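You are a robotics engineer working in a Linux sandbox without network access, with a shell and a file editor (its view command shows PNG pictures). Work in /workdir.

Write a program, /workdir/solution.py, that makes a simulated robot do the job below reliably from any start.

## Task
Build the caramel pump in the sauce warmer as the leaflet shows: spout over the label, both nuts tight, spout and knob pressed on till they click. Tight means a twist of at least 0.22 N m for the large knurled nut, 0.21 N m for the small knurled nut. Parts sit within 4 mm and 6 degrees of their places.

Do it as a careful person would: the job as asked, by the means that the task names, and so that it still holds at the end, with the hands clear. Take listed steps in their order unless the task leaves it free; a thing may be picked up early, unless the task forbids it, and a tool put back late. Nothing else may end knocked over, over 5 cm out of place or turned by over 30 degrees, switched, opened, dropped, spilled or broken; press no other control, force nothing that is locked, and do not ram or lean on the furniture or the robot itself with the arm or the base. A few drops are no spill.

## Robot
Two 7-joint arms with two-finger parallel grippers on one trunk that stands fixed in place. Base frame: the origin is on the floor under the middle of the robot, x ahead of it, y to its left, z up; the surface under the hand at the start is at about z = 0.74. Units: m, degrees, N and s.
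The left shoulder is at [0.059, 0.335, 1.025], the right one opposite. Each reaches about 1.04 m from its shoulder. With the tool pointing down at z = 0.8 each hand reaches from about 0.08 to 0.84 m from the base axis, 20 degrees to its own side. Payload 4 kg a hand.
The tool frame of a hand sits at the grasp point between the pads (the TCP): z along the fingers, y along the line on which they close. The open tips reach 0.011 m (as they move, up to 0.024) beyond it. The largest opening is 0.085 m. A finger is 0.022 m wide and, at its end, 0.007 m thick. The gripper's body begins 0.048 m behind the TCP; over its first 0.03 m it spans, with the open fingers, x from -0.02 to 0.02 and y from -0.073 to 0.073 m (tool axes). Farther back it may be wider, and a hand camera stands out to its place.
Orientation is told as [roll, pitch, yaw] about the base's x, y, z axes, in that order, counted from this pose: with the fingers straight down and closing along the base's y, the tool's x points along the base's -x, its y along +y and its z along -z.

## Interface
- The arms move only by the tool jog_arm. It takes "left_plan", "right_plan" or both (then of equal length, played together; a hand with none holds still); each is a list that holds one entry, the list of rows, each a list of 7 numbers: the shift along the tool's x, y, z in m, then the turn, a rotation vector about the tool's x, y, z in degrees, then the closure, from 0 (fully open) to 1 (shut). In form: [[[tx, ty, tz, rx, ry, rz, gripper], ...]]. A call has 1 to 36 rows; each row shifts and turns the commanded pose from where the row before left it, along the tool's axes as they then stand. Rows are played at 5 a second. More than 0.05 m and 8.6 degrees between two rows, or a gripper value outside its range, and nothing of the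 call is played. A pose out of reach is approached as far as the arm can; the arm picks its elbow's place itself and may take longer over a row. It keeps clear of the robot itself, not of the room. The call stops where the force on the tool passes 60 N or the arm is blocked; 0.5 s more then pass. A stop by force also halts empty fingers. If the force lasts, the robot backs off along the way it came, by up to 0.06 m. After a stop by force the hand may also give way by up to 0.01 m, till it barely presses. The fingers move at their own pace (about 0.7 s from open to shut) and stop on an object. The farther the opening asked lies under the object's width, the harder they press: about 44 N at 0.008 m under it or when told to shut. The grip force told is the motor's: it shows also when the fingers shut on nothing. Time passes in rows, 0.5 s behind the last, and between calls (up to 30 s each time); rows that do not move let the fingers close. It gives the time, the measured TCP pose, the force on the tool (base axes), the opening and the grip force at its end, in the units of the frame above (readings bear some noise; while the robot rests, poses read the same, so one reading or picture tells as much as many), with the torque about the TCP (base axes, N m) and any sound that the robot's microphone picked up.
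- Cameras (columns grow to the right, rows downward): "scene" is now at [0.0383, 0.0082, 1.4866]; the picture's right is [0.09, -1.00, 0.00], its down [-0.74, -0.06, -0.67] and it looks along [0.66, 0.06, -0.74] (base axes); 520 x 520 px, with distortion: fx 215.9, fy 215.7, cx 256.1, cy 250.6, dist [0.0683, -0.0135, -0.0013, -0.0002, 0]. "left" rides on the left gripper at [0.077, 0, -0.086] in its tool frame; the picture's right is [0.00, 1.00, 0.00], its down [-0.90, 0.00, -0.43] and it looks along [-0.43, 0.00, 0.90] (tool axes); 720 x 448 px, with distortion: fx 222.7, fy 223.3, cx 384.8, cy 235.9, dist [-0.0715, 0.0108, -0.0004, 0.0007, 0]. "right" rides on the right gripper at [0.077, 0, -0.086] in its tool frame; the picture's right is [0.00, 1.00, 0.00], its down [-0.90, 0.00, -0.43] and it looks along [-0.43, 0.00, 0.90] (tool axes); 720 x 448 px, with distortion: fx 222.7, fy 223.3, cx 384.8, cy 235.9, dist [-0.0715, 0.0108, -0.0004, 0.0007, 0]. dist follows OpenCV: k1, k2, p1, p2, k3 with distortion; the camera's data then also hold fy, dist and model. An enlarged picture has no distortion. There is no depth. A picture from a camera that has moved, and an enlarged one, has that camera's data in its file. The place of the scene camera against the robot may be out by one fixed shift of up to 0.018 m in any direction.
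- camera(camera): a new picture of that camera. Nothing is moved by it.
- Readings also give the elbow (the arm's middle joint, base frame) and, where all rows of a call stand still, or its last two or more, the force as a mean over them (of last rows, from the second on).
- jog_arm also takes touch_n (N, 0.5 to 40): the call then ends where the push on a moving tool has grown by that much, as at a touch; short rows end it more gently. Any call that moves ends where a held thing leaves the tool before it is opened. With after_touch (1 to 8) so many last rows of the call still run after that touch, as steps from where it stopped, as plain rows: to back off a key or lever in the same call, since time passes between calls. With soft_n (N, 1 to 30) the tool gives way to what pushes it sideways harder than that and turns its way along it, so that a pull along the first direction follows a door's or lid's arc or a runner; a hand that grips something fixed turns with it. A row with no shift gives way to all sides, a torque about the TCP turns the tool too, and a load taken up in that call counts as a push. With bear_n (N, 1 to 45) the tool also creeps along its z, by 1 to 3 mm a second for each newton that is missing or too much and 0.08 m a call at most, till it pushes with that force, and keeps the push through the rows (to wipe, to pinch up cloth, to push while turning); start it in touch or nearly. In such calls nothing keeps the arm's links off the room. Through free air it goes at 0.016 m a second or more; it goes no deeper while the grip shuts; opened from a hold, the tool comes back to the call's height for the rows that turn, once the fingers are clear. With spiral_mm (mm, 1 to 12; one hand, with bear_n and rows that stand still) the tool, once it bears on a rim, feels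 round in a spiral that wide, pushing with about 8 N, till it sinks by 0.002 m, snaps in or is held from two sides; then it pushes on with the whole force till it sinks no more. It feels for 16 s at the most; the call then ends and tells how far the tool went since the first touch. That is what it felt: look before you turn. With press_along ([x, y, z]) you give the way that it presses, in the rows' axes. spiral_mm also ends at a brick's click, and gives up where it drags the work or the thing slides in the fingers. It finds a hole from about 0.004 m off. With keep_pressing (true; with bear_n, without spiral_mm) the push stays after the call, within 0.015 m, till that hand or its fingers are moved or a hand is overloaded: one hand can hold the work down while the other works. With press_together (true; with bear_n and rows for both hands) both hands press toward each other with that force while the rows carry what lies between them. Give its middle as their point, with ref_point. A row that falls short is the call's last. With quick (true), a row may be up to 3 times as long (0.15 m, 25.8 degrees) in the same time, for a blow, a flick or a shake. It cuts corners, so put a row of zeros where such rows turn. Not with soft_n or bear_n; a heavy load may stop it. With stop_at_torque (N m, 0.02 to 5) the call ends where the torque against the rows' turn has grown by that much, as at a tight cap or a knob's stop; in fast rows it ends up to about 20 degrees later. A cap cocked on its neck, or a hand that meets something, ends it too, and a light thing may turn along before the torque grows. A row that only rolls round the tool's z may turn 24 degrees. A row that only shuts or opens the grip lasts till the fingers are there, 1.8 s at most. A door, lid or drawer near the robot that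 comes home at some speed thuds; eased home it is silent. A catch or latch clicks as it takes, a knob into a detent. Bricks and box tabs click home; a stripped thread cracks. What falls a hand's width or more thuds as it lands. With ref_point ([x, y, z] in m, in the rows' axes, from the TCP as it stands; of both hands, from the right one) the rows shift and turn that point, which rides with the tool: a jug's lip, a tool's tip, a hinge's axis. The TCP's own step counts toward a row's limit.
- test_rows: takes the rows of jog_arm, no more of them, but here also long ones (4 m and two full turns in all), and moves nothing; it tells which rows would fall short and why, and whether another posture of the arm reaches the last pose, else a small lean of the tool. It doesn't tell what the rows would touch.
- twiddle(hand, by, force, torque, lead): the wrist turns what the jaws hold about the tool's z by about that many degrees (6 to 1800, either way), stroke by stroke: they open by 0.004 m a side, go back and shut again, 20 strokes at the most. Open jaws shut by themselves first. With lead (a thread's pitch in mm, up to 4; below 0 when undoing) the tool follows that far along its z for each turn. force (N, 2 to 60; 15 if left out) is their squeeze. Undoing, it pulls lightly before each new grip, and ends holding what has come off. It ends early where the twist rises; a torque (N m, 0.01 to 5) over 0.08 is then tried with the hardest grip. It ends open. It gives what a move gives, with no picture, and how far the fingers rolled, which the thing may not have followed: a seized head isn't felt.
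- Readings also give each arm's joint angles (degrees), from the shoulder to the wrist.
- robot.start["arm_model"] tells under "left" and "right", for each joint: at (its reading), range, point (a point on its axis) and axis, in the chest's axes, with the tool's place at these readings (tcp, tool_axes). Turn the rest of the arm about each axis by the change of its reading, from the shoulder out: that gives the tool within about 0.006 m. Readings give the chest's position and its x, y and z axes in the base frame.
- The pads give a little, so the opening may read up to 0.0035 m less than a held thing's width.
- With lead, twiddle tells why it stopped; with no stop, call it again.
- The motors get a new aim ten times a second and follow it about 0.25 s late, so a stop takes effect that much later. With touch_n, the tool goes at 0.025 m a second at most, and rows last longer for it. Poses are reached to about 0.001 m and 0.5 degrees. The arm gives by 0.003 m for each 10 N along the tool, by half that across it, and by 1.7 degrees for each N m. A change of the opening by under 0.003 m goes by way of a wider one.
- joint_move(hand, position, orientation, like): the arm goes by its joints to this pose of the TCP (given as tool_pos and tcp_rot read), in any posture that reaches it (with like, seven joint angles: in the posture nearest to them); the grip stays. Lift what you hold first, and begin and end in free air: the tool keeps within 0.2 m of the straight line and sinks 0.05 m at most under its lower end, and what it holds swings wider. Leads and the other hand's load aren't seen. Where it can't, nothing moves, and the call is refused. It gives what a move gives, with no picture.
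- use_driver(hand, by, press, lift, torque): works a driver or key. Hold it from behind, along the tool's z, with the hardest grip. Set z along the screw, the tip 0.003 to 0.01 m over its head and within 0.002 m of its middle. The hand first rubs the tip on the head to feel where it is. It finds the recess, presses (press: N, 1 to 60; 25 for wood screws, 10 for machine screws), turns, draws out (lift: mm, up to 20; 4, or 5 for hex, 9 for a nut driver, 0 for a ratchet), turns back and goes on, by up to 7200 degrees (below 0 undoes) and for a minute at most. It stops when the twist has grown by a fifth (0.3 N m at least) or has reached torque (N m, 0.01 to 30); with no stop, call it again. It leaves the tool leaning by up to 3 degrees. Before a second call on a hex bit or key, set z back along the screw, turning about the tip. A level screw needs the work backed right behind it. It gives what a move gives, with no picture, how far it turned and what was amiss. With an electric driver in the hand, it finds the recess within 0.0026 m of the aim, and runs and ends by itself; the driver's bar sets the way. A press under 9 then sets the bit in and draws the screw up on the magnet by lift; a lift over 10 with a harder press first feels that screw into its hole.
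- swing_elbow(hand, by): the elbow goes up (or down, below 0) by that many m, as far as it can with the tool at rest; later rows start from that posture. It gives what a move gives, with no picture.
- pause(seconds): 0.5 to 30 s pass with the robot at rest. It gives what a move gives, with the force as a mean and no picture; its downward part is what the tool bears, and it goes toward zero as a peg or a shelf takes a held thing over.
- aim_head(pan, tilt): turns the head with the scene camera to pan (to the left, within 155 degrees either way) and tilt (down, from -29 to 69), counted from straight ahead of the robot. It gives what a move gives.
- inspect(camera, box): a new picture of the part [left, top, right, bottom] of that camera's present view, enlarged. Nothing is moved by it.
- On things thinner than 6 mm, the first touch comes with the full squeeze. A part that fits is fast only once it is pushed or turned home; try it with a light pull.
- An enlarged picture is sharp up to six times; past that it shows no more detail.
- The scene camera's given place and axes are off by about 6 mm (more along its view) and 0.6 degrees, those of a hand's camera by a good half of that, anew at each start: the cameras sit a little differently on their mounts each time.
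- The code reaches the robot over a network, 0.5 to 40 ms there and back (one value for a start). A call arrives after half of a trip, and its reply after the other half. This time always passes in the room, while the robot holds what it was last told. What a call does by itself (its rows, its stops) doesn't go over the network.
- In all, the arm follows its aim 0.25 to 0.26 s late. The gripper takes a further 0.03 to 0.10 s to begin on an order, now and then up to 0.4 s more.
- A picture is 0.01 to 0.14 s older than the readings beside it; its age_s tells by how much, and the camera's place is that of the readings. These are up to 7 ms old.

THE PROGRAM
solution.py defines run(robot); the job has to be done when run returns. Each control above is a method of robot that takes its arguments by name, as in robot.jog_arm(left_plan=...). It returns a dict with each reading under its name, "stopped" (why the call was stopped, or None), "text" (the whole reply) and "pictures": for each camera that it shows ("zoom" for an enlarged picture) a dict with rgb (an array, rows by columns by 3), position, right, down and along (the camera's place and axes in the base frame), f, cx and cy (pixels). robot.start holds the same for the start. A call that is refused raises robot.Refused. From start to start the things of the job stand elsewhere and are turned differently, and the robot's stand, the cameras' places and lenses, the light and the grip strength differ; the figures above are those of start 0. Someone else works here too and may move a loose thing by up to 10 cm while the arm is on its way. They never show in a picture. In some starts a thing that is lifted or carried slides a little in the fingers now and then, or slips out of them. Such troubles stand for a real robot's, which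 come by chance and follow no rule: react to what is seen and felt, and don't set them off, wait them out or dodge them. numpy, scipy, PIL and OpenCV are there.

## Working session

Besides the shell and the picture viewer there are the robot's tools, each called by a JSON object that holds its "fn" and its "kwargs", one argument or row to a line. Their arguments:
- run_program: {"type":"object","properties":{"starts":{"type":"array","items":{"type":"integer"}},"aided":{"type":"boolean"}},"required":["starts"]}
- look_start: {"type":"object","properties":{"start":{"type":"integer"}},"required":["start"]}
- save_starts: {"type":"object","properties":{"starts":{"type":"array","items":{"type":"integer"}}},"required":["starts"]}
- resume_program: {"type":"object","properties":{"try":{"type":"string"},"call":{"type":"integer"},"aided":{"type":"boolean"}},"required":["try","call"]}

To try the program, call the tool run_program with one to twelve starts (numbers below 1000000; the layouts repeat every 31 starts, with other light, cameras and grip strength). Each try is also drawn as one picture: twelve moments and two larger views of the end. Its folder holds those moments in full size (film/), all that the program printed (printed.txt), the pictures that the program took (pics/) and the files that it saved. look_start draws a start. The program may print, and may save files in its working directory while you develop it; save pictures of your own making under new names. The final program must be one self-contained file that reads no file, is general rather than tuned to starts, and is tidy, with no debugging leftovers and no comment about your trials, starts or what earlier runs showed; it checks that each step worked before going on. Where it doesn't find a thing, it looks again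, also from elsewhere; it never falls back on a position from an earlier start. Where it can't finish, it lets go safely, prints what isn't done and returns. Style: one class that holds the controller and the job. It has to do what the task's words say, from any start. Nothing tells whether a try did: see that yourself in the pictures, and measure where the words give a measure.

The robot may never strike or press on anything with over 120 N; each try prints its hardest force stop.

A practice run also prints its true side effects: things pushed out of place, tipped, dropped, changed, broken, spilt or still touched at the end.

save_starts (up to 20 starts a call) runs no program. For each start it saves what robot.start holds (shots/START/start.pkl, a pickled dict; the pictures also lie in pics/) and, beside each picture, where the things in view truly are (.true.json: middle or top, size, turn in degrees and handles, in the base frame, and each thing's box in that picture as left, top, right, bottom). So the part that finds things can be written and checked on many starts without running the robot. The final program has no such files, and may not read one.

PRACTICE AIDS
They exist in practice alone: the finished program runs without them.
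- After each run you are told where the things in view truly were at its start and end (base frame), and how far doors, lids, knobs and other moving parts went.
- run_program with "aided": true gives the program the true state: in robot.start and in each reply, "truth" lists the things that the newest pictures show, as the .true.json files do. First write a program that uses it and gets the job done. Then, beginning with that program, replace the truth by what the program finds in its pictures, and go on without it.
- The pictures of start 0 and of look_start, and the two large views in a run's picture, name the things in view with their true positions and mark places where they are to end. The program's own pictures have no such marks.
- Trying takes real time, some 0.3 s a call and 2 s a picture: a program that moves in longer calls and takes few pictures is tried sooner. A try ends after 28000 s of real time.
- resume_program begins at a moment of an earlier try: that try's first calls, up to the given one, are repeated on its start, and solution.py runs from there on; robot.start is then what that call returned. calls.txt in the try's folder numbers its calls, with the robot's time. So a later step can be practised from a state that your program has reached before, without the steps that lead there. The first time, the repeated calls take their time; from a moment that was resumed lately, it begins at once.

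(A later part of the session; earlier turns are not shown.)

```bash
    edge = ring(radius, z)
    edge[:, :2], edge[:, 6] = 0, radius * MM
    return edge''')
open('src/10_models.py','w').write(s)

s=open('src/30_seeing.py').read()
i=s.index("    def snap(");j=s.index("    def camera(")
s=s[:i]+'''    def snap(self, hand, points, margin=0.03):
        """An enlarged picture of these points from where the hand is."""
        lens = self.lens[hand]
        rays = place(np.linalg.inv(self.pose(hand) @ CAMERA_MOUNT), points)
        flat = np.clip(rays[:, :2] / np.maximum(rays[:, 2:], 0.01), -1.5, 1.5)
        square = dot(flat, flat)[:, None]
        pixels = flat * (1 + lens['dist'][0] * square + lens['dist'][1] * square ** 2) * lens['f']
        pixels += [lens['cx'], lens['cy']]
        distance, limits = norm(rays.mean(0)), np.array(lens['rgb'].shape[1::-1])
        half = np.clip(np.ptp(pixels, axis=0) / 2 + margin / distance * lens['f'], [64, 40], limits / 2)
        middle = np.clip((pixels.min(0) + pixels.max(0)) / 2, half, limits - half)
        area = np.r_[middle - half, middle + half].astype(int).tolist()
        return self.view(hand, self.call('inspect', camera=hand, box=area)['pictures']['zoom'], distance)

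    def view(self, hand, picture, distance):
        """A picture with its camera, and a copy at the scale at which things are searched for."""
        axes = Rotation.from_matrix(np.transpose([picture[key] for key in ('right', 'down', 'along')]))
        sharp = np.ascontiguousarray(picture['rgb'])
        zoom = max(1, picture['f'] / distance / PIXELS_PER_METRE)
        return SimpleNamespace(
            hand=hand, mount=frame(picture['position'], axes.as_matrix()), sharp=sharp, zoom=zoom,
            rgb=cv2.resize(sharp, None, fx=1 / zoom, fy=1 / zoom, interpolation=cv2.INTER_AREA),
            focal=picture['f'] / zoom, centre=(np.array([picture['cx'], picture['cy']]) + 0.5) / zoom - 0.5,
            own=moved(finger_solids(self.gap(hand)) + HAND_SOLIDS[:1], self.pose(hand)),
            scale=picture['f'] / zoom / distance, maps=None, explained=set())

'''+s[j:]
s=s.replace("span = 2 * int(0.003 * view.focal / (view.mount[2, 3] - TABLE)) + 1","span = 2 * int(0.003 * view.scale) + 1")
s=s.replace("* view.focal / (view.mount[2, 3] - TABLE)) + 1,) * 2)","* view.scale) + 1,) * 2)")
s=s.replace("""                traced &= 1 - self.cover(view, [place(thing.pose, thing.hulls[0])])
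""","""                tops = self.cover(view, [hull[hull[:, 2] > hull[:, 2].max() - 2 * MM] for hull in hulls])
                traced &= 1 - cv2.dilate(tops, np.ones((11, 11)))
""")
s=s.replace("""        steps = spread(-reach, reach, 0.5)
""","""        pixels, reach = (pixels + 0.5) * view.zoom - 0.5, reach * view.zoom
        steps = np.arange(-int(2 * reach), int(2 * reach) + 1) / 2
""").replace("cv2.remap(view.rgb, where","cv2.remap(view.sharp, where").replace("np.arange(-3, 3.1, 1.5)[:, None]","np.arange(-2, 3)[:, None] * 1.3 * view.zoom")
s=s.replace("return steps[1:-1][pick[1]] + np.clip(shift, -1, 1) / 2, merit[pick] / (merit[pick] + 0.03)","offset = steps[1:-1][pick[1]] + np.clip(shift, -1, 1) / 2\n        return offset / view.zoom, merit[pick] / (merit[pick] + 0.03)")
s=s.replace("window = max(2.5, share * reach * view.focal / depth.mean())","window = max(2.5 / view.zoom, share * reach * view.focal / depth.mean())")
s=s.replace("noise = 1 + 0.4 * MM * view.focal / depth.mean()","noise = 0.7 / view.zoom + 0.5 * MM * view.focal / depth.mean()")
s=s.replace("pivot, gone = place(pose, thing.points).mean(0), np.zeros(len(play) + 6)","pivot, gone = place(pose, (thing.centre if pivot is None else pivot)[None])[0], np.zeros(len(play) + 6)")
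s=s.replace("reach=3 * MM, calibrate=False):","reach=2 * MM, pivot=None, calibrate=False):")
s=s.replace("(1, 1, 0.6, 0.6, 0.35, 0.35)","(1, 1, 0.6, 0.6, 0.4, 0.4)")
s=s.replace("RESTING if upright else LEANING, max(2 * MM, step / 2))","self.resting_play(pose), step)")
s=s.replace("    def search(self","""    @staticmethod
    def resting_play(pose):
        return (5, 5, 0.1, 0.1, 0.1, 5) if abs(pose[2, 2]) > 0.999 else (5, 5, 0.3, 0.7, 0.7, 5)

    def search(self""")
open('src/30_seeing.py','w').write(s)
s=open('src/00_head.py').read()
s=s.replace("RESTING, LEANING = (5, 5, 0.1, 0.1, 0.1, 5), (5, 5, 1, 2, 2, 5)\n","PIXELS_PER_METRE = 1500\nSURE, LIKELY = 0.55, 0.25\n")
open('src/00_head.py','w').write(s)

s=open('src/20_motion.py').read()
s=s.replace("""        self.things = {}
""","""        self.cast = {}
        self.table_sides = None
        self.things = {thing.name: thing for thing in catalogue()}
        self.built = []
        self.failed_grasps = []
""")
s=s.replace("""            upset = reply['stopped'] or any('out of reach' in key for key in reply)
""","""            upset = self.dropped(hand) or reply['stopped'] or any('out of reach' in key for key in reply)
""")
s=s.replace("""    def settle(self""","""    def dropped(self, hand):
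        \"\"\"Whether the held thing has just left the fingers; its place is then unknown.\"\"\"
        thing = self.held
        if not thing or (self.gap(hand) > thing.width - 0.005 and 'left the tool' not in str(self.readings['stopped'])):
            return False
        print(f'The {thing.name} slipped out of the fingers.')
        thing.last_seen = place(self.pose(hand) @ thing.grip, thing.centre[None])[0]
        thing.pose = self.held = None
        return True

    def settle(self""")
s=s.replace("""        return np.vstack([surface(solid, 0.008) for solid in finger_solids(opening)])""","""        return np.vstack([surface(solid, 0.008) for solid in finger_solids(opening)])""")
open('src/20_motion.py','w').write(s)
E
cat > src/40_finding.py <<'E'

    # ----------------------------------------------------------------------------- finding

    def look(self, hand, points, distance=0.2, slope=0, bearing=0, margin=0.04):
        """A view of these points from that far, that much off the vertical and from that side,
        or from as near to this as the arm can; None if it gets to no such place."""
        target = (points.min(0) + points.max(0)) / 2
        outward = target - SHOULDER * [1, SIDE[hand], 1]
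        leans, sides, backs = grid((0, 10, -10, 20, 30), (0, 20, -20, 45, -45), (0, 0.04, 0.08, 0.14)).T
        order = np.argsort(np.abs(leans) / 10 + np.abs(sides) / 40 + backs / 0.03, kind='stable')
        heading = np.degrees(np.arctan2(outward[1], outward[0])) + bearing + sides
        axes = (turn(heading[:, None] * Z) @ turn(-(slope + 12 + leans)[:, None] * Y)
                @ turn(180 * Z) @ FINGERS_DOWN)
        eyes = target - (distance + backs)[:, None] * (axes @ turn(-12 * Y) @ Z)
        poses = frame(eyes - axes @ CAMERA_MOUNT[:3, 3], axes)[order]
        outer = np.vstack([self.hand_points, self.finger_points(self.gap(hand))])
        usable = self.joints(hand, shifted(poses, 0.02 * Z))[1]
        usable &= self.clearance(self.height_map(0.02), place(poses, outer)) > 0.02
        for pose in poses[usable][:4]:
            if self.travel(hand, pose):
                return self.snap(hand, points, margin)
        return None

    def look_either(self, points, *where, **how):
        """The same with the hand in use if the points are near enough, else with the nearer."""
        def far(hand):
            return norm(points.mean(0) - SHOULDER * [1, SIDE[hand], 1]) - 0.1 * (hand == self.active)
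        for hand in sorted(HANDS, key=far):
            view = self.look(hand, points, *where, **how)
            if view:
                return [view]
        return []

    def overview(self, shift=0.0):
        """Views of the whole work area from well above the tallest thing."""
        views = []
        for hand, lanes in (('left', (0.42, 0.12)), ('right', (-0.5, -0.2))):
            for y, rows in zip(lanes, ((0.40, 0.62, 0.84), (0.84, 0.62, 0.40))):
                for x in rows:
                    axes = turn((-12 if x < 0.7 else -18) * Y) @ turn(180 * Z) @ FINGERS_DOWN
                    eye = np.array([min(x, 0.8) - abs(shift) / 2, y + shift, 1.17])
                    if self.travel(hand, frame(eye - axes @ CAMERA_MOUNT[:3, 3], axes)):
                        tile = [x, y, TABLE] + grid((-0.16, 0.16), (-0.24, 0.24), [0])
                        views.append(self.snap(hand, tile, 0))
        return views

    def take_stock(self, names, views, any_way_up=False):
        """Search the views for each of these things in turn."""
        for name in names:
            self.things[name].pose = None
        for name in names:
            thing = self.things[name]
            usual = thing.rests if name in ('spout', 'plunger', 'spring') else thing.rests[:1]
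            thing.leads = self.search(thing, views, usual)
            if len(usual) < len(thing.rests) and (any_way_up or max([0] + [r for r, _ in thing.leads]) < SURE):
                thing.leads = self.search(thing, views)
            if thing.leads:
                thing.pose = thing.leads[0][1]

    def calibrate(self, views):
        """Learn how each camera really sits on its hand, from the warmer seen from all round."""
        warmer = self.things['warmer']
        for hand, play in (('right', (5, 5, 0.1, 0.05, 0.05, 2)), ('left', (0.2, 0.2, 0.1, 0.05, 0.05, 0.1))):
            top = place(warmer.pose, warmer.edges[:, :3])
            close = [self.look(hand, top, *where, margin=0.012) for where in
                     ((0.2, 0, -75), (0.28, 0, 75), (0.17, 0, 0), (0.22, 38, 0))]
            close = [view for view in close if view]
            if len(close) < 3:
                raise RuntimeError('the warmer could not be seen from close by')
            own = close + [view for view in views if view.hand == hand]
            for reach in (8 * MM, 3 * MM, 1.5 * MM):
                warmer.pose = self.fit(warmer, warmer.pose, own, play, reach, calibrate=True)
            if self.rate(warmer, warmer.pose[None], close)[0] < LIKELY:
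                raise RuntimeError('the warmer was not recognised')
            views += close

    def find_label(self, views):
        """Turn the warmer's frame so that its label is at the low end of x."""
        warmer, shares = self.things['warmer'], []
        label = grid([-101], range(-40, 41, 8), range(25, 56, 6)) * MM
        ends = [warmer.pose, warmer.pose @ frame(rotation=turn(180 * Z))]
        for pose in ends:
            points, brown = place(pose, label), []
            for view in views:
                if dot(self.camera(view)[:3, 3] - points[0], pose[:3, 0]) < -0.05:
                    pixels = self.project(view, points[self.unhidden(warmer, view, points)])[0].astype(int)
                    brown += list(self.maps(view)[CHANNELS.index('brown'), pixels[:, 1], pixels[:, 0]] / 200)
            shares.append(np.mean(brown) if brown else 0.15)
        warmer.pose = ends[np.argmax(shares)]

    def survey(self):
        """Find the table, the furniture on it and all parts."""
        for hand in HANDS:
            self.park(hand, afresh=True)
        for shift in (0.0, 0.07, -0.07):
            views = self.overview(shift)
            for hand in HANDS:
                self.balance(hand, [view for view in views if view.hand == hand])
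            self.find_table(views)
            self.take_stock(('leaflet', 'warmer'), views)
            if all(self.things[name].leads and self.things[name].leads[0][0] > 0.35 for name in ('leaflet', 'warmer')):
                break
        else:
            raise RuntimeError('the warmer and its leaflet were not found')
        self.take_stock(('well', 'body'), views)
        self.calibrate(views)
        for view in views:
            view.maps, view.explained = None, set()
        self.take_stock([name for name in self.things if name != 'warmer'], views)
        self.find_label(views)
        for thing in self.things.values():
            if thing.sites and (not thing.leads or thing.leads[0][0] < SURE or 'ball' in thing.name):
                self.locate(thing)

    def study(self, thing, pose):
        """Look closely at a place where a thing seems to be, and keep the pose if it is there."""
        thing.pose = pose
        views = self.look_either(place(pose, thing.points), 0.17 + 0.4 * thing.size)
        thing.pose = None
        if not views:
            return False
        pose = self.fit(thing, pose, views, self.resting_play(pose), 3 * MM)
        self.explain(views[0], thing)
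        found = [(self.rate(thing, pose[None], views)[0], pose)]
        if found[0][0] < SURE:
            found += self.search(thing, views, near=pose[:3, 3])
        rating, pose = max(found, key=lambda item: item[0])
        if rating < LIKELY or ('ball' in thing.name and self.other_ball_fits(thing, pose, rating, views)):
            return False
        thing.pose, thing.views = pose, views
        return True

    def other_ball_fits(self, thing, pose, rating, views):
        """Whether the ball in view is the other one, which is then noted."""
        other = self.things['small ball' if thing.name == 'large ball' else 'large ball']
        before, other.pose = other.pose, None
        pose = self.fit(other, pose, views, self.resting_play(pose))
        mistaken = other.name not in self.built and self.rate(other, pose[None], views)[0] > rating
        other.pose = pose if mistaken else before
        return mistaken

    def locate(self, thing):
        """Make sure of where a loose thing lies, and look further afield if it is not there."""
        leads, thing.leads = [pose for rating, pose in thing.leads[1:3] if rating > 0.15], []
        if thing.pose is not None:
            thing.last_seen = place(thing.pose, thing.centre[None])[0]
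            leads.insert(0, thing.pose)
        if leads and self.study(thing, leads[0]):
            return
        if thing.last_seen is not None:
            area = thing.last_seen * [1, 1, 0] + grid((-0.13, 0.13), (-0.13, 0.13), [TABLE])
            views = self.look_either(area, 0.4)
            leads = [pose for rating, pose in self.search(thing, views)[:2] if rating > 0.2] + leads[1:]
        if any(self.study(thing, pose) for pose in leads):
            return
        for shift in (0.07, -0.07):
            loose = [name for name in self.things if name not in ('warmer', 'leaflet', *self.built)]
            self.take_stock(loose, self.overview(shift), any_way_up=True)
            leads, thing.leads = thing.leads, []
            if any(self.study(thing, pose) for rating, pose in leads[:4] if rating > 0.08):
                return
        thing.pose = None
        raise RuntimeError(f'the {thing.name} was not found')
E
cat > src/50_planning.py <<'E'

    # ---------------------------------------------------------------------------- planning

    def strain(self, hand, poses):
        """How awkward these tool poses are for an arm; infinite out of its reach."""
        joints, within = self.joints(hand, poses)
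        cost = ((np.maximum(35 - joints[..., 3], 0) / 15) ** 2 + (joints[..., 6] / 130) ** 4
                + (np.maximum(joints[..., 5] - 95, 0) / 15) ** 2 + (joints[..., 4] / 100) ** 2
                + (np.maximum(joints[..., 0] - 35, 0) / 20) ** 2)
        return np.where(within, cost, np.inf)

    def stop(self, thing, choices, pose, rise, reach=None):
        """A pose where a thing is taken or left: the tool's poses for all its turns and grasps
        there, and their cost for each hand as far as the arm and the bare table decide it."""
        tools = pose @ thing.turns[:, None] @ choices.poses
        lowest = tools[..., 2, 3] + np.einsum('kgi,gni->kgn', tools[..., 2, :3], choices.corners).min(-1)
        possible = (lowest > TABLE + 0.9 * MM) & (tools[..., 2, 2] < 0.2)
        tool, approach = tools[possible], np.broadcast_to(choices.approaches, possible.shape)[possible]
        costs = np.full((2, *possible.shape), np.inf)
        for cost, hand in zip(costs, HANDS):
            needed = [tool, shifted(tool, rise * Z), shifted(backed(tool, approach), 0.025 * Z)]
            cost[possible] = np.max([self.strain(hand, poses) for poses in needed + ([reach(tool)] if reach else [])], 0)
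            cost[possible] += (between(tool[:, :3, 2], -Z) / 28) ** 2
            for failed_hand, failed in self.failed_grasps:
                alike = (norm(tools[..., :3, 3] - failed[:3, 3]) < 0.012) & (dot(tools[..., :3, :3], failed[:3, :3]).min(-1) > 0.95)
                cost += 5 * alike * (hand == failed_hand)
        return SimpleNamespace(pose=pose, tools=tools, costs=costs, checked=False)

    def check_room(self, stop, choices, maps):
        """Add to a stop's costs for what stands in the hand's way there."""
        stop.checked = True
        turns, grips = np.nonzero(np.isfinite(stop.costs).any(0))
        for width in np.unique(choices.widths[grips]):
            fingers = np.vstack([self.finger_points(width + FINGER_ROOM), self.finger_points(width)[::3]])
            chosen = np.flatnonzero(choices.widths[grips] == width)
            for part in np.array_split(chosen, len(chosen) // 400 + 1):
                tools = stop.tools[turns[part], grips[part]]
                tools = np.float32([tools, backed(tools, choices.approaches[grips[part]])])
                tips, hand = place(tools, np.float32(fingers)), place(tools, np.float32(self.hand_points))
                tight, roomy, wide = (self.clearance(heights, tips).min(0) > 0.8 * MM for heights in maps)
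                free = tight & (self.clearance(maps[2], hand).min(0) > 3 * MM)
                stop.costs[:, turns[part], grips[part]] += np.where(free, 3.0 * ~roomy + 1.0 * ~wide, np.inf)

    def free_spots(self, thing):
        """Bare places on the table: near the thing, between the arms and before each arm."""
        bare = self.height_map(0, [thing.name])[::10, ::10] < TABLE + MM
        spots = MAP_CORNER + 0.01 * np.argwhere(bare)
        room = np.minimum(distance_transform_edt(bare)[bare] * 0.01, self.inside_table(spots) + 0.02)
        room -= 0.5 * thing.size
        wishes = (thing.pose[:2, 3], (0.38, 0), (0.48, 0.25), (0.48, -0.25))
        return [spots[np.argmin(norm(spots - wish) - 3 * np.minimum(room, 0.075) + (room < 0.025))] for wish in wishes]

    def choices(self, thing):
        if not hasattr(thing, 'choices'):
            found = grasps(thing)
            corners = {width: np.vstack([surface(solid, 1) for solid in finger_solids(width)
                                         + finger_solids(width + FINGER_ROOM)[2::4] + HAND_SOLIDS[::3]])
                       for width in {grasp.width for grasp in found}}
            thing.choices = SimpleNamespace(
                grasps=found, poses=np.array([g.pose for g in found]), widths=np.array([g.width for g in found]),
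                costs=np.array([g.cost for g in found]), approaches=np.array([g.approach for g in found]),
                corners=np.array([corners[g.width] for g in found]))
        return thing.choices

    def plan(self, thing, goal=None, rise=0.0):
        """The next move that brings a thing to the goal, or else to a bare place: straight there
        if a grasp suits both ends, or first to the table to be taken anew."""
        choices = self.choices(thing)
        maps = [self.height_map(margin * MM, [thing.name]) for margin in (1, 3, 7)]
        stops = [self.stop(thing, choices, thing.pose, 0.05)]
        if goal is not None:
            stops.append(self.stop(thing, choices, goal, rise))
        first_relay = len(stops)
        while True:
            ends = np.full(len(stops), np.inf)
            ends[1:2 if goal is not None else None] = 0
            costs = np.array([stop.costs.min(1) for stop in stops])
            costs[first_relay:] += np.array([2 * norm(stop.pose[:2, 3] - thing.pose[:2, 3])
                                             for stop in stops[first_relay:]]).reshape(-1, 1, 1)
            values, switch = ends, np.array([[0.7 * (hand != self.active)] for hand in HANDS])
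            for _ in range(4):
                arrivals = costs + values[:, None, None]
                totals = costs + arrivals.min(0) + choices.costs + RELAY_COST
                values = np.minimum(ends, totals.min((1, 2)))
            totals[0] += switch
            path, moves = [0], []
            while np.isfinite(values[0]) and ends[path[-1]] and len(path) < 6:
                moves.append(np.unravel_index(totals[path[-1]].argmin(), totals.shape[1:]))
                path.append(arrivals[:, moves[-1][0], moves[-1][1]].argmin())
            unchecked = [stops[index] for index in path if not stops[index].checked]
            for stop in unchecked:
                self.check_room(stop, choices, maps)
            if unchecked:
                continue
            if len(stops) > first_relay or values[0] < 3 * RELAY_COST:
                break
            for spot in self.free_spots(thing):
                for rest in thing.rests:
                    sweep = 360 / (thing.symmetry if abs(rest[2, 2]) > 0.99 else 1)
                    stops += [self.stop(thing, choices, frame([*spot, TABLE], turn(yaw * Z)) @ rest, 0.05)
                              for yaw in np.arange(0, sweep, 45)]
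        if not moves:
            raise RuntimeError(f'no grasp was found that takes the {thing.name} to its place')
        hand, index = moves[0]
        take, leave = (thing.turns[stops[i].costs[hand, :, index].argmin()] @ choices.poses[index] for i in path[:2])
        return SimpleNamespace(hand=HANDS[hand], grasp=choices.grasps[index], take=take, leave=leave,
                               end=stops[path[1]].pose, final=not ends[path[1]])
E
cat > src/60_handling.py <<'E'

    # ---------------------------------------------------------------------------- handling

    def pick(self, thing, move):
        """Take a thing as planned, after a last look, and lift it."""
        hand, grasp = move.hand, move.grasp
        self.opening[hand] = grasp.width + FINGER_ROOM
        if not self.travel(hand, backed(thing.pose @ move.take, grasp.approach)):
            self.failed_grasps.append((hand, thing.pose @ move.take))
            return False
        view = self.snap(hand, place(thing.pose, thing.points))
        self.explain(view, thing)
        pose = self.fit(thing, thing.pose, [view] + thing.views, self.resting_play(thing.pose))
        if self.share_seen(thing, pose, view) > 0.5 and self.rate(thing, pose[None], [view])[0] < 0.6 * LIKELY:
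            print(f'The {thing.name} is no longer where it was.')
            self.follow(hand, [backed(self.aim[hand], 0.02)])
            return False
        thing.pose, tool = pose, pose @ move.take
        reached = (self.settle(hand, backed(tool, grasp.approach), 1.2 * MM)
                   and self.follow(hand, [backed(tool, 3 * MM)], step=0.005, touch_n=6)
                   and self.settle(hand, tool))
        if reached:
            self.set_fingers(hand, 0)
        if not reached or not -4 * MM < self.gap(hand) - grasp.width < 3 * MM:
            print(f'The fingers did not close on the {thing.name}.')
            self.failed_grasps.append((hand, tool))
            self.set_fingers(hand, grasp.width + FINGER_ROOM)
            self.follow(hand, [backed(tool, grasp.approach)], step=0.01)
            return False
        thing.grip, thing.width, thing.pose, self.held = np.linalg.inv(move.leave), grasp.width, None, thing
        thing.downs, move.origin = [-tool[2, :3]], tool @ thing.grip
        return self.follow(hand, [shifted(tool, 0.02 * Z)], step=0.01)

    def share_seen(self, thing, pose, view):
        points, shown = outline(thing, place(np.linalg.inv(pose), self.camera(view)[None, :3, 3]))
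        return self.unhidden(thing, view, place(pose, points[shown])).mean()

    def look_in_hand(self, move):
        """See how the held thing sits in the fingers: it may have slid down or swung."""
        thing, tool = self.held, self.pose(move.hand)
        view = self.snap(move.hand, place(tool @ thing.grip, thing.points), 0.02)
        self.explain(view, thing)
        pad = place(np.linalg.inv(move.grasp.pose), move.grasp.pad[None])[0]
        downs = unit(np.array([*thing.downs, -tool[2, :3]]) * [1, 0, 1])
        which, slide, swung = grid(range(len(downs)), np.arange(0, 15, 1.5), np.arange(-18, 19, 3)).T
        shifts = downs[which.astype(int)] * slide[:, None] * MM
        poses = tool @ frame(pad, turn(swung[:, None] * Y)) @ frame(shifts - pad) @ thing.grip
        ratings = self.rate(thing, poses, [view])
        best = np.argmax(ratings * (1 - 0.2 * (slide > 0) - 0.1 * (swung != 0) - 0.005 * np.abs(swung)))
        slid = slide[best] > 2
        best = best if slid else np.flatnonzero((slide == 0) & (swung == swung[best]))[0]
        across, closing, along = tool[:3, :3].T
        play = [np.r_[(2 if slid else 0.2) * tool[:3, :3] @ downs[int(which[best])], 0, 0, 0],
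                np.r_[(0.15 if slid else 0.5) * across, 0, 0, 0], np.r_[0.3 * closing, 0, 0, 0],
                np.r_[0, 0, 0, 0.7 * closing], np.r_[0, 0, 0, 0.3 * across], np.r_[0, 0, 0, 0.3 * along]]
        pivot = place(np.linalg.inv(thing.grip), pad[None])[0]
        thing.grip = np.linalg.inv(tool) @ self.fit(thing, poses[best], [view], play, 1.5 * MM, pivot)

    def tool_for(self, pose, height):
        """The tool's pose that holds the held thing in this pose, but with its origin that high."""
        return shifted(pose, (height - pose[2, 3]) * Z) @ np.linalg.inv(self.held.grip)

    def held_height(self, hand):
        return (self.pose(hand) @ self.held.grip)[2, 3]

    def let_go(self, move):
        hand, thing, self.held = move.hand, self.held, None
        thing.pose, self.aim[hand] = self.pose(hand) @ thing.grip, self.pose(hand)
        self.set_fingers(hand, thing.width + FINGER_ROOM)
        self.follow(hand, [backed(self.aim[hand], move.grasp.approach)], step=0.01)

    def set_down(self, move, pose):
        """Stand the held thing in this pose, lowering it until it touches."""
        hand, thing, height = move.hand, self.held, pose[2, 3]
        if not self.travel(hand, self.tool_for(pose, height + 0.025)):
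            return False
        self.look_in_hand(move)
        if not self.follow(hand, [self.tool_for(pose, height + 0.012)], step=0.008):
            return False
        self.follow(hand, [self.tool_for(pose, height - 0.006)], step=0.002, touch_n=3)
        if not self.held:
            return False
        self.let_go(move)
        thing.pose = shifted(pose, (thing.pose - pose)[:3, 3] * [1, 1, 0])
        return True

    def bear(self, hand, force, rows):
        """Let the held thing creep straight down until it pushes with that force."""
        return self.follow(hand, [], still=rows, bear_n=force, press_along=(-self.aim[hand][2, :3]).tolist())

    def insert(self, move, step):
        """Bring the held thing over its seat and put it in; try again if it catches on the rim."""
        hand, thing, seat = move.hand, self.held, self.seat(step)
        over_rod = step.part in OVER_THE_ROD
        top = self.rod_tip()[2] if over_rod else step.entry
        if not self.travel(hand, self.tool_for(seat, top + 0.02)):
            self.failed_grasps.append((hand, move.end @ move.leave))
            return False
        for nudge in ((0, 0, 0), (0, 0, 0), (1, 1, 0), (-1, -1, 0), (1, -1, 0), (-1, 1, 0)):
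            self.look_in_hand(move)
            pose = shifted(seat, np.array(nudge) * 1.1 * MM)
            if self.lower(hand, step, pose, over_rod):
                self.let_go(move)
                return True
            if not self.held:
                return False
            print(f'The {thing.name} did not go in.')
            if not self.follow(hand, [shifted(self.pose(hand), (top + 0.015 - self.held_height(hand)) * Z)], step=0.008):
                return False
        return False

    def lower(self, hand, step, pose, over_rod):
        """One try at putting the held thing in; True if it got to where it is to be let go."""
        if over_rod:
            tip = self.rod_tip()
            threaded = shifted(pose, (tip - pose[:3, 3]) * [1, 1, 0] * (step.part == 'large nut'))
            if not (self.settle(hand, self.tool_for(threaded, tip[2] + 0.006))
                    and self.follow(hand, [self.tool_for(threaded, step.entry + 0.012)], step=0.005, touch_n=5)):
                return False
        if not (self.follow(hand, [self.tool_for(pose, step.entry + 0.006)], step=0.005, touch_n=4)
                and self.settle(hand, self.tool_for(pose, step.entry + 0.003), 0.45 * MM)):
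            return False
        if step.seat < step.release:
            self.follow(hand, [self.tool_for(pose, step.release + MM)], step=0.003, touch_n=3)
            return self.held and self.held_height(hand) < max(step.entry - 0.004, step.release + 0.003)
        self.snapped = False
        for force in (5, 8, 14, 20) if step.pressed else (5, 7, 7):
            before = self.held_height(hand)
            self.bear(hand, force, int(np.clip((before - step.seat) / 0.0028 + 5, 8, 28)))
            if not self.held:
                return False
            height = self.held_height(hand)
            if self.snapped if step.pressed else height < step.seat + 0.002:
                return True
            if height > step.entry - 0.003 and force > 5:
                return False
        return height < step.seat + 0.003 and not step.pressed

    def bring(self, thing, step=None):
        """One move of a thing toward its seat, or out of the way; True once it is there."""
        self.locate(thing)
        goal, rise = None, 0
        if step:
            goal = shifted(self.seat(step), (step.release - step.seat) * Z)
            rise = (self.rod_tip()[2] if step.part in OVER_THE_ROD else step.entry) + 0.025 - step.release
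        move = self.plan(thing, goal, rise)
        try:
            if not self.pick(thing, move):
                return False
            if step and move.final:
                return self.insert(move, step)
            return self.set_down(move, move.end) and move.final
        finally:
            if self.held and not self.set_down(move, move.origin) and self.held:
                self.follow(move.hand, [self.tool_for(self.pose(move.hand) @ thing.grip, TABLE)], step=0.005, touch_n=3)
                if self.held:
                    self.let_go(move)
E
cat > src/70_job.py <<'E'

    # ----------------------------------------------------------------------------- the job

    def rod_tip(self):
        return place(self.things['plunger'].pose, 88 * MM * Z[None])[0]

    def seat(self, step):
        """The pose in which a part is to end."""
        base = self.things[step.base].pose
        if step.base == 'plunger':
            origin = self.rod_tip()
        else:
            origin = place(base, np.array([[step.offset, 0, step.entry - base[2, 3]]]))[0]
        lengthwise = (base if step.base in ('well', 'body') else self.things['warmer'].pose)[:3, 0]
        lengthwise = lengthwise * np.sign(dot(lengthwise, self.things['warmer'].pose[:3, 0]))
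        return frame([*origin[:2], step.seat], turn(np.degrees(np.arctan2(lengthwise[1], lengthwise[0])) * Z))

    def clear(self, support):
        """Take away whatever loose part lies on or in a thing."""
        for thing in self.others(support):
            if not thing.sites or thing.name in self.built or support.pose is None:
                continue
            foot = place(thing.pose, thing.centre[None])[0] * [1, 1, 0]
            rest = [name for name in self.things if name != support.name]
            over = -self.clearance(self.height_map(0, rest), foot[None]) > TABLE + MM
            if over and place(thing.pose, thing.points)[:, 2].min() > TABLE + 0.005:
                if not any(self.bring(thing) for _ in range(6)):
                    raise RuntimeError(f'the {thing.name} could not be taken off the {support.name}')

    def review(self, step, height):
        """Look at the pump from above and from the side; True if the step's part is that high."""
        thing, seat = self.things[step.part], self.seat(step)
        seat[2, 3] = height
        thing.pose = seat
        target = place(seat, thing.points)
        target[:, 2] = np.maximum(target[:, 2], TABLE + 0.08)
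        views = sum((self.look_either(target, 0.17 + 0.3 * thing.size, slope, margin=0.06) for slope in (0, 42)), [])
        for name in ('well', 'body', 'small nut', 'plunger'):
            if name in self.built and name != step.part:
                other = self.things[name]
                sway = 1.5 if name == 'plunger' else 0.1
                other.pose = self.fit(other, other.pose, views, (1, 1, 0.1, sway, sway, 0.7), 2.5 * MM, np.zeros(3))
        if thing.name in ('small ball', 'large ball', 'spring'):
            return True
        poses = shifted(seat, grid((-1.5, 0, 1.5), (-1.5, 0, 1.5), np.arange(-4, 21, 2)) * MM)
        for view in views:
            self.explain(view, thing)
        pose = poses[self.rate(thing, poses, views).argmax()]
        thing.pose = self.fit(thing, pose, views, (1.5, 1.5, 1.5, 1, 1, 1.5))
        rating = self.rate(thing, thing.pose[None], views)[0]
        return rating > 0.1 and abs(thing.pose[2, 3] - height) < 0.0035

    def tighten(self, step):
        """Screw a nut down until the twist is reached."""
        nut = self.things[step.part]
        choices, seat = self.choices(nut), self.seat(step)

        def upright(tools):
            axes = turn(swing(tools[..., :3, 2], -Z)) @ tools[..., :3, :3]
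            return frame(seat[:3, 3] + (fingertip(nut.sites[0].width) + 2 * MM) * Z, axes)

        stop = self.stop(nut, choices, seat, 0, upright)
        self.check_room(stop, choices, [self.height_map(margin * MM, [nut.name]) for margin in (1, 3, 7)])
        costs = stop.costs + choices.costs + np.array([0.7 * (hand != self.active) for hand in HANDS])[:, None, None]
        if np.isinf(costs.min()):
            raise RuntimeError(f'no hand reaches the {nut.name} from above')
        side, which, index = np.unravel_index(costs.argmin(), costs.shape)
        hand, grasp, tool = HANDS[side], choices.grasps[index], stop.tools[which, index]
        self.opening[hand] = grasp.width + FINGER_ROOM
        if not self.travel(hand, backed(tool, grasp.approach)):
            self.failed_grasps.append((hand, tool))
            return False
        tight = False
        if self.follow(hand, [backed(tool, 0.004)], step=0.005, touch_n=6) and self.settle(hand, upright(tool)):
            roll = self.readings[f'{hand}_joint angles'][6]
            for _ in range(4):
                tight = 'rose to the torque' in str(self.call(
                    'twiddle', hand=hand, by=1800, lead=NUT_PITCH, torque=NUT_TORQUE)['stopped'])
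                self.aim[hand] = self.pose(hand)
                if tight:
                    break
                self.settle(hand, frame(upright(tool)[:3, 3] - 3 * MM * Z, self.aim[hand][:3, :3]), 2 * MM)
            rolled = SIDE[hand] * (self.readings[f'{hand}_joint angles'][6] - roll)
            self.follow(hand, [upright(tool) @ frame(rotation=turn(angle * Z)) for angle in spread(rolled, 0, 8)])
        self.follow(hand, [backed(tool, 0.004), backed(tool, grasp.approach)], step=0.008)
        return tight and self.review(step, NUT_TIGHT)

    def install(self, step):
        thing = self.things[step.part]
        self.clear(thing)
        for _ in range(10):
            if self.bring(thing, step):
                if self.review(step, step.seat):
                    break
                print(f'The {thing.name} does not sit in its place.')
        else:
            raise RuntimeError(f'the {thing.name} would not go into its place')
        self.built.append(thing.name)
        self.failed_grasps = []

    def build(self):
        undone = [step.part for step in STEPS]
        try:
            self.survey()
            self.clear(self.things['warmer'])
            for step in STEPS:
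                self.install(step)
                if 'nut' in step.part and not any(self.tighten(step) for _ in range(3)):
                    raise RuntimeError(f'the {step.part} did not come tight')
                undone.remove(step.part)
            print('The pump is built.')
        except (RuntimeError, self.robot.Refused) as trouble:
            print(f'Stopped, as {trouble}. Not done: {", ".join(undone)}.')
        if self.active:
            self.park(self.active)


def run(robot):
    PumpBuilder(robot).build()
E
sed -i 's/from scipy.ndimage import gaussian_filter1d/from scipy.ndimage import distance_transform_edt, gaussian_filter1d/; s/^SURE, LIKELY = 0.55, 0.25/SURE, LIKELY = 0.55, 0.25\nRELAY_COST = 5/' src/00_head.py
sed -i 's/    return c.view(h,v)/    return c.view(h,v,v.get("distance",0.43))/; s/RESTING if up else LEANING/c.resting_play(t.pose)/' dev/pk.py dev/p3.py
cd dev;  export OMP_NUM_THREADS=1; (python3 p1.py 0 1 5 13 19 20 26 > /tmp/a.txt & python3 p1.py 33 35 39 43 45 46 65 >/tmp/b.txt; wait); cat /tmp/a.txt /tmp/b.txt | sed 's/|flar[^|]*//; s/|knob[^|]*//;s/|wmer[^|]*//;s/|cver[^|]*//;s/|lnut[^|]*//'
```

```text
9_start0 |llet 89/56 ERR4 |dard 86/30 |well 73/40 |body 90/37 |slar 76/0 |sout 55/21 |pger 86/55 |snut 73/47 |sing 76/12 |lall 48/41 |sall 55/40 22s [610.  40.] -0.0
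9_start1 |llet 91/69 |dard 80/35 |well 72/39 |body 83/0 |slar 48/19 |sout 61/18 ERR3 |pger 78/37 |snut 75/29 |sing 39/9 |lall 53/0 |sall 25/18 ERR533 21s [ 659. -110.] 0.1
0_start5 |llet 87/52 ERR3 |dard 84/34 |well 69/34 |body 89/37 |slar 90/0 |sout 58/17 |pger 86/30 |snut 71/0 |sing 52/25 |lall 53/0 |sall 59/30 22s [660. -60.] 0.1
_start13 |llet 92/63 |dard 81/34 |well 63/0 |body 84/46 |slar 78/0 |sout 59/18 |pger 69/33 |snut 74/28 |sing 45/13 |lall 47/35 |sall 62/30 22s [610. 139.] -0.1
_start19 |llet 92/73 |dard 82/35 |well 76/0 |body 87/43 |slar 89/0 |sout 54/26 |pger 89/34 |snut 76/0 |sing 49/23 |lall 53/0 |sall 39/25 22s [660. -60.] 0.0
_start20 |llet 95/68 |dard 86/37 |well 75/0 |body 89/0 |slar 89/0 |sout 64/24 |pger 32/31 ERR346 |snut 75/0 |sing 15/14 ERR14 |lall 47/41 |sall 62/25 22s [660. -60.] -0.0
_start26 |llet 87/82 |dard 85/31 |well 70/0 |body 63/39 |slar 88/0 |sout 56/23 |pger 58/31 |snut 68/50 |sing 85/2 |lall 53/33 |sall 56/0 24s [610.  41.] 0.1
_start33 |llet 95/65 |dard 85/32 |well 77/0 |body 83/0 |slar 89/0 |sout 55/24 |pger 80/47 |snut 84/40 |sing 52/16 |lall 42/25 |sall 53/30 21s [659. -10.] 0.0
_start35 |llet 83/53 ERR4 |dard 83/36 |well 68/37 |body 88/35 |slar 82/21 |sout 56/18 |pger 85/46 |snut 76/33 |sing 44/10 |lall 50/34 |sall 45/31 23s [610. -60.] -0.1
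_start39 |llet 95/77 |dard 76/27 |well 70/36 |body 86/44 |slar 82/21 |sout 41/13 ERR4 |pger 90/41 |snut 73/0 |sing 48/25 |lall 51/38 |sall 56/32 21s [660.  -9.] -0.0
_start43 |llet 84/59 |dard 82/25 |well 71/30 |body 90/32 |slar 88/0 |sout 52/19 |pger 87/30 |snut 69/11 |sing 25/7 |lall 58/29 |sall 61/0 24s [610.  40.] -0.0
_start45 |llet 82/53 |dard 83/28 |well 47/22 |body 86/0 |slar 89/21 |sout 60/24 |pger 88/28 |snut 85/44 |sing 64/22 |lall 47/44 |sall 71/31 24s [611. -60.] -0.1
_start46 |llet 95/58 |dard 85/27 |well 58/23 |body 91/37 |slar 89/0 |sout 69/28 |pger 73/33 |snut 78/14 |sing 60/12 |lall 62/39 |sall 68/28 22s [610.  40.] -0.1
_start65 |llet 89/62 |dard 82/26 |well 77/51 |body 85/0 |slar 87/0 |sout 60/23 |pger 89/31 |snut 75/52 |sing 40/20 |lall 37/37 ERR512 |sall 31/0 ERR511 24s [610. -10.] -0.0
```

```bash
cd /workdir && ls && wc -l src/*.py
```

```text
dev
pics
runs
shots
solution.py
src
start0
tab.py
tab2.py
v
  210 src/00_head.py
  258 src/10_models.py
  202 src/20_motion.py
  278 src/30_seeing.py
  163 src/40_finding.py
  107 src/50_planning.py
  157 src/60_handling.py
  119 src/70_job.py
 1494 total
```

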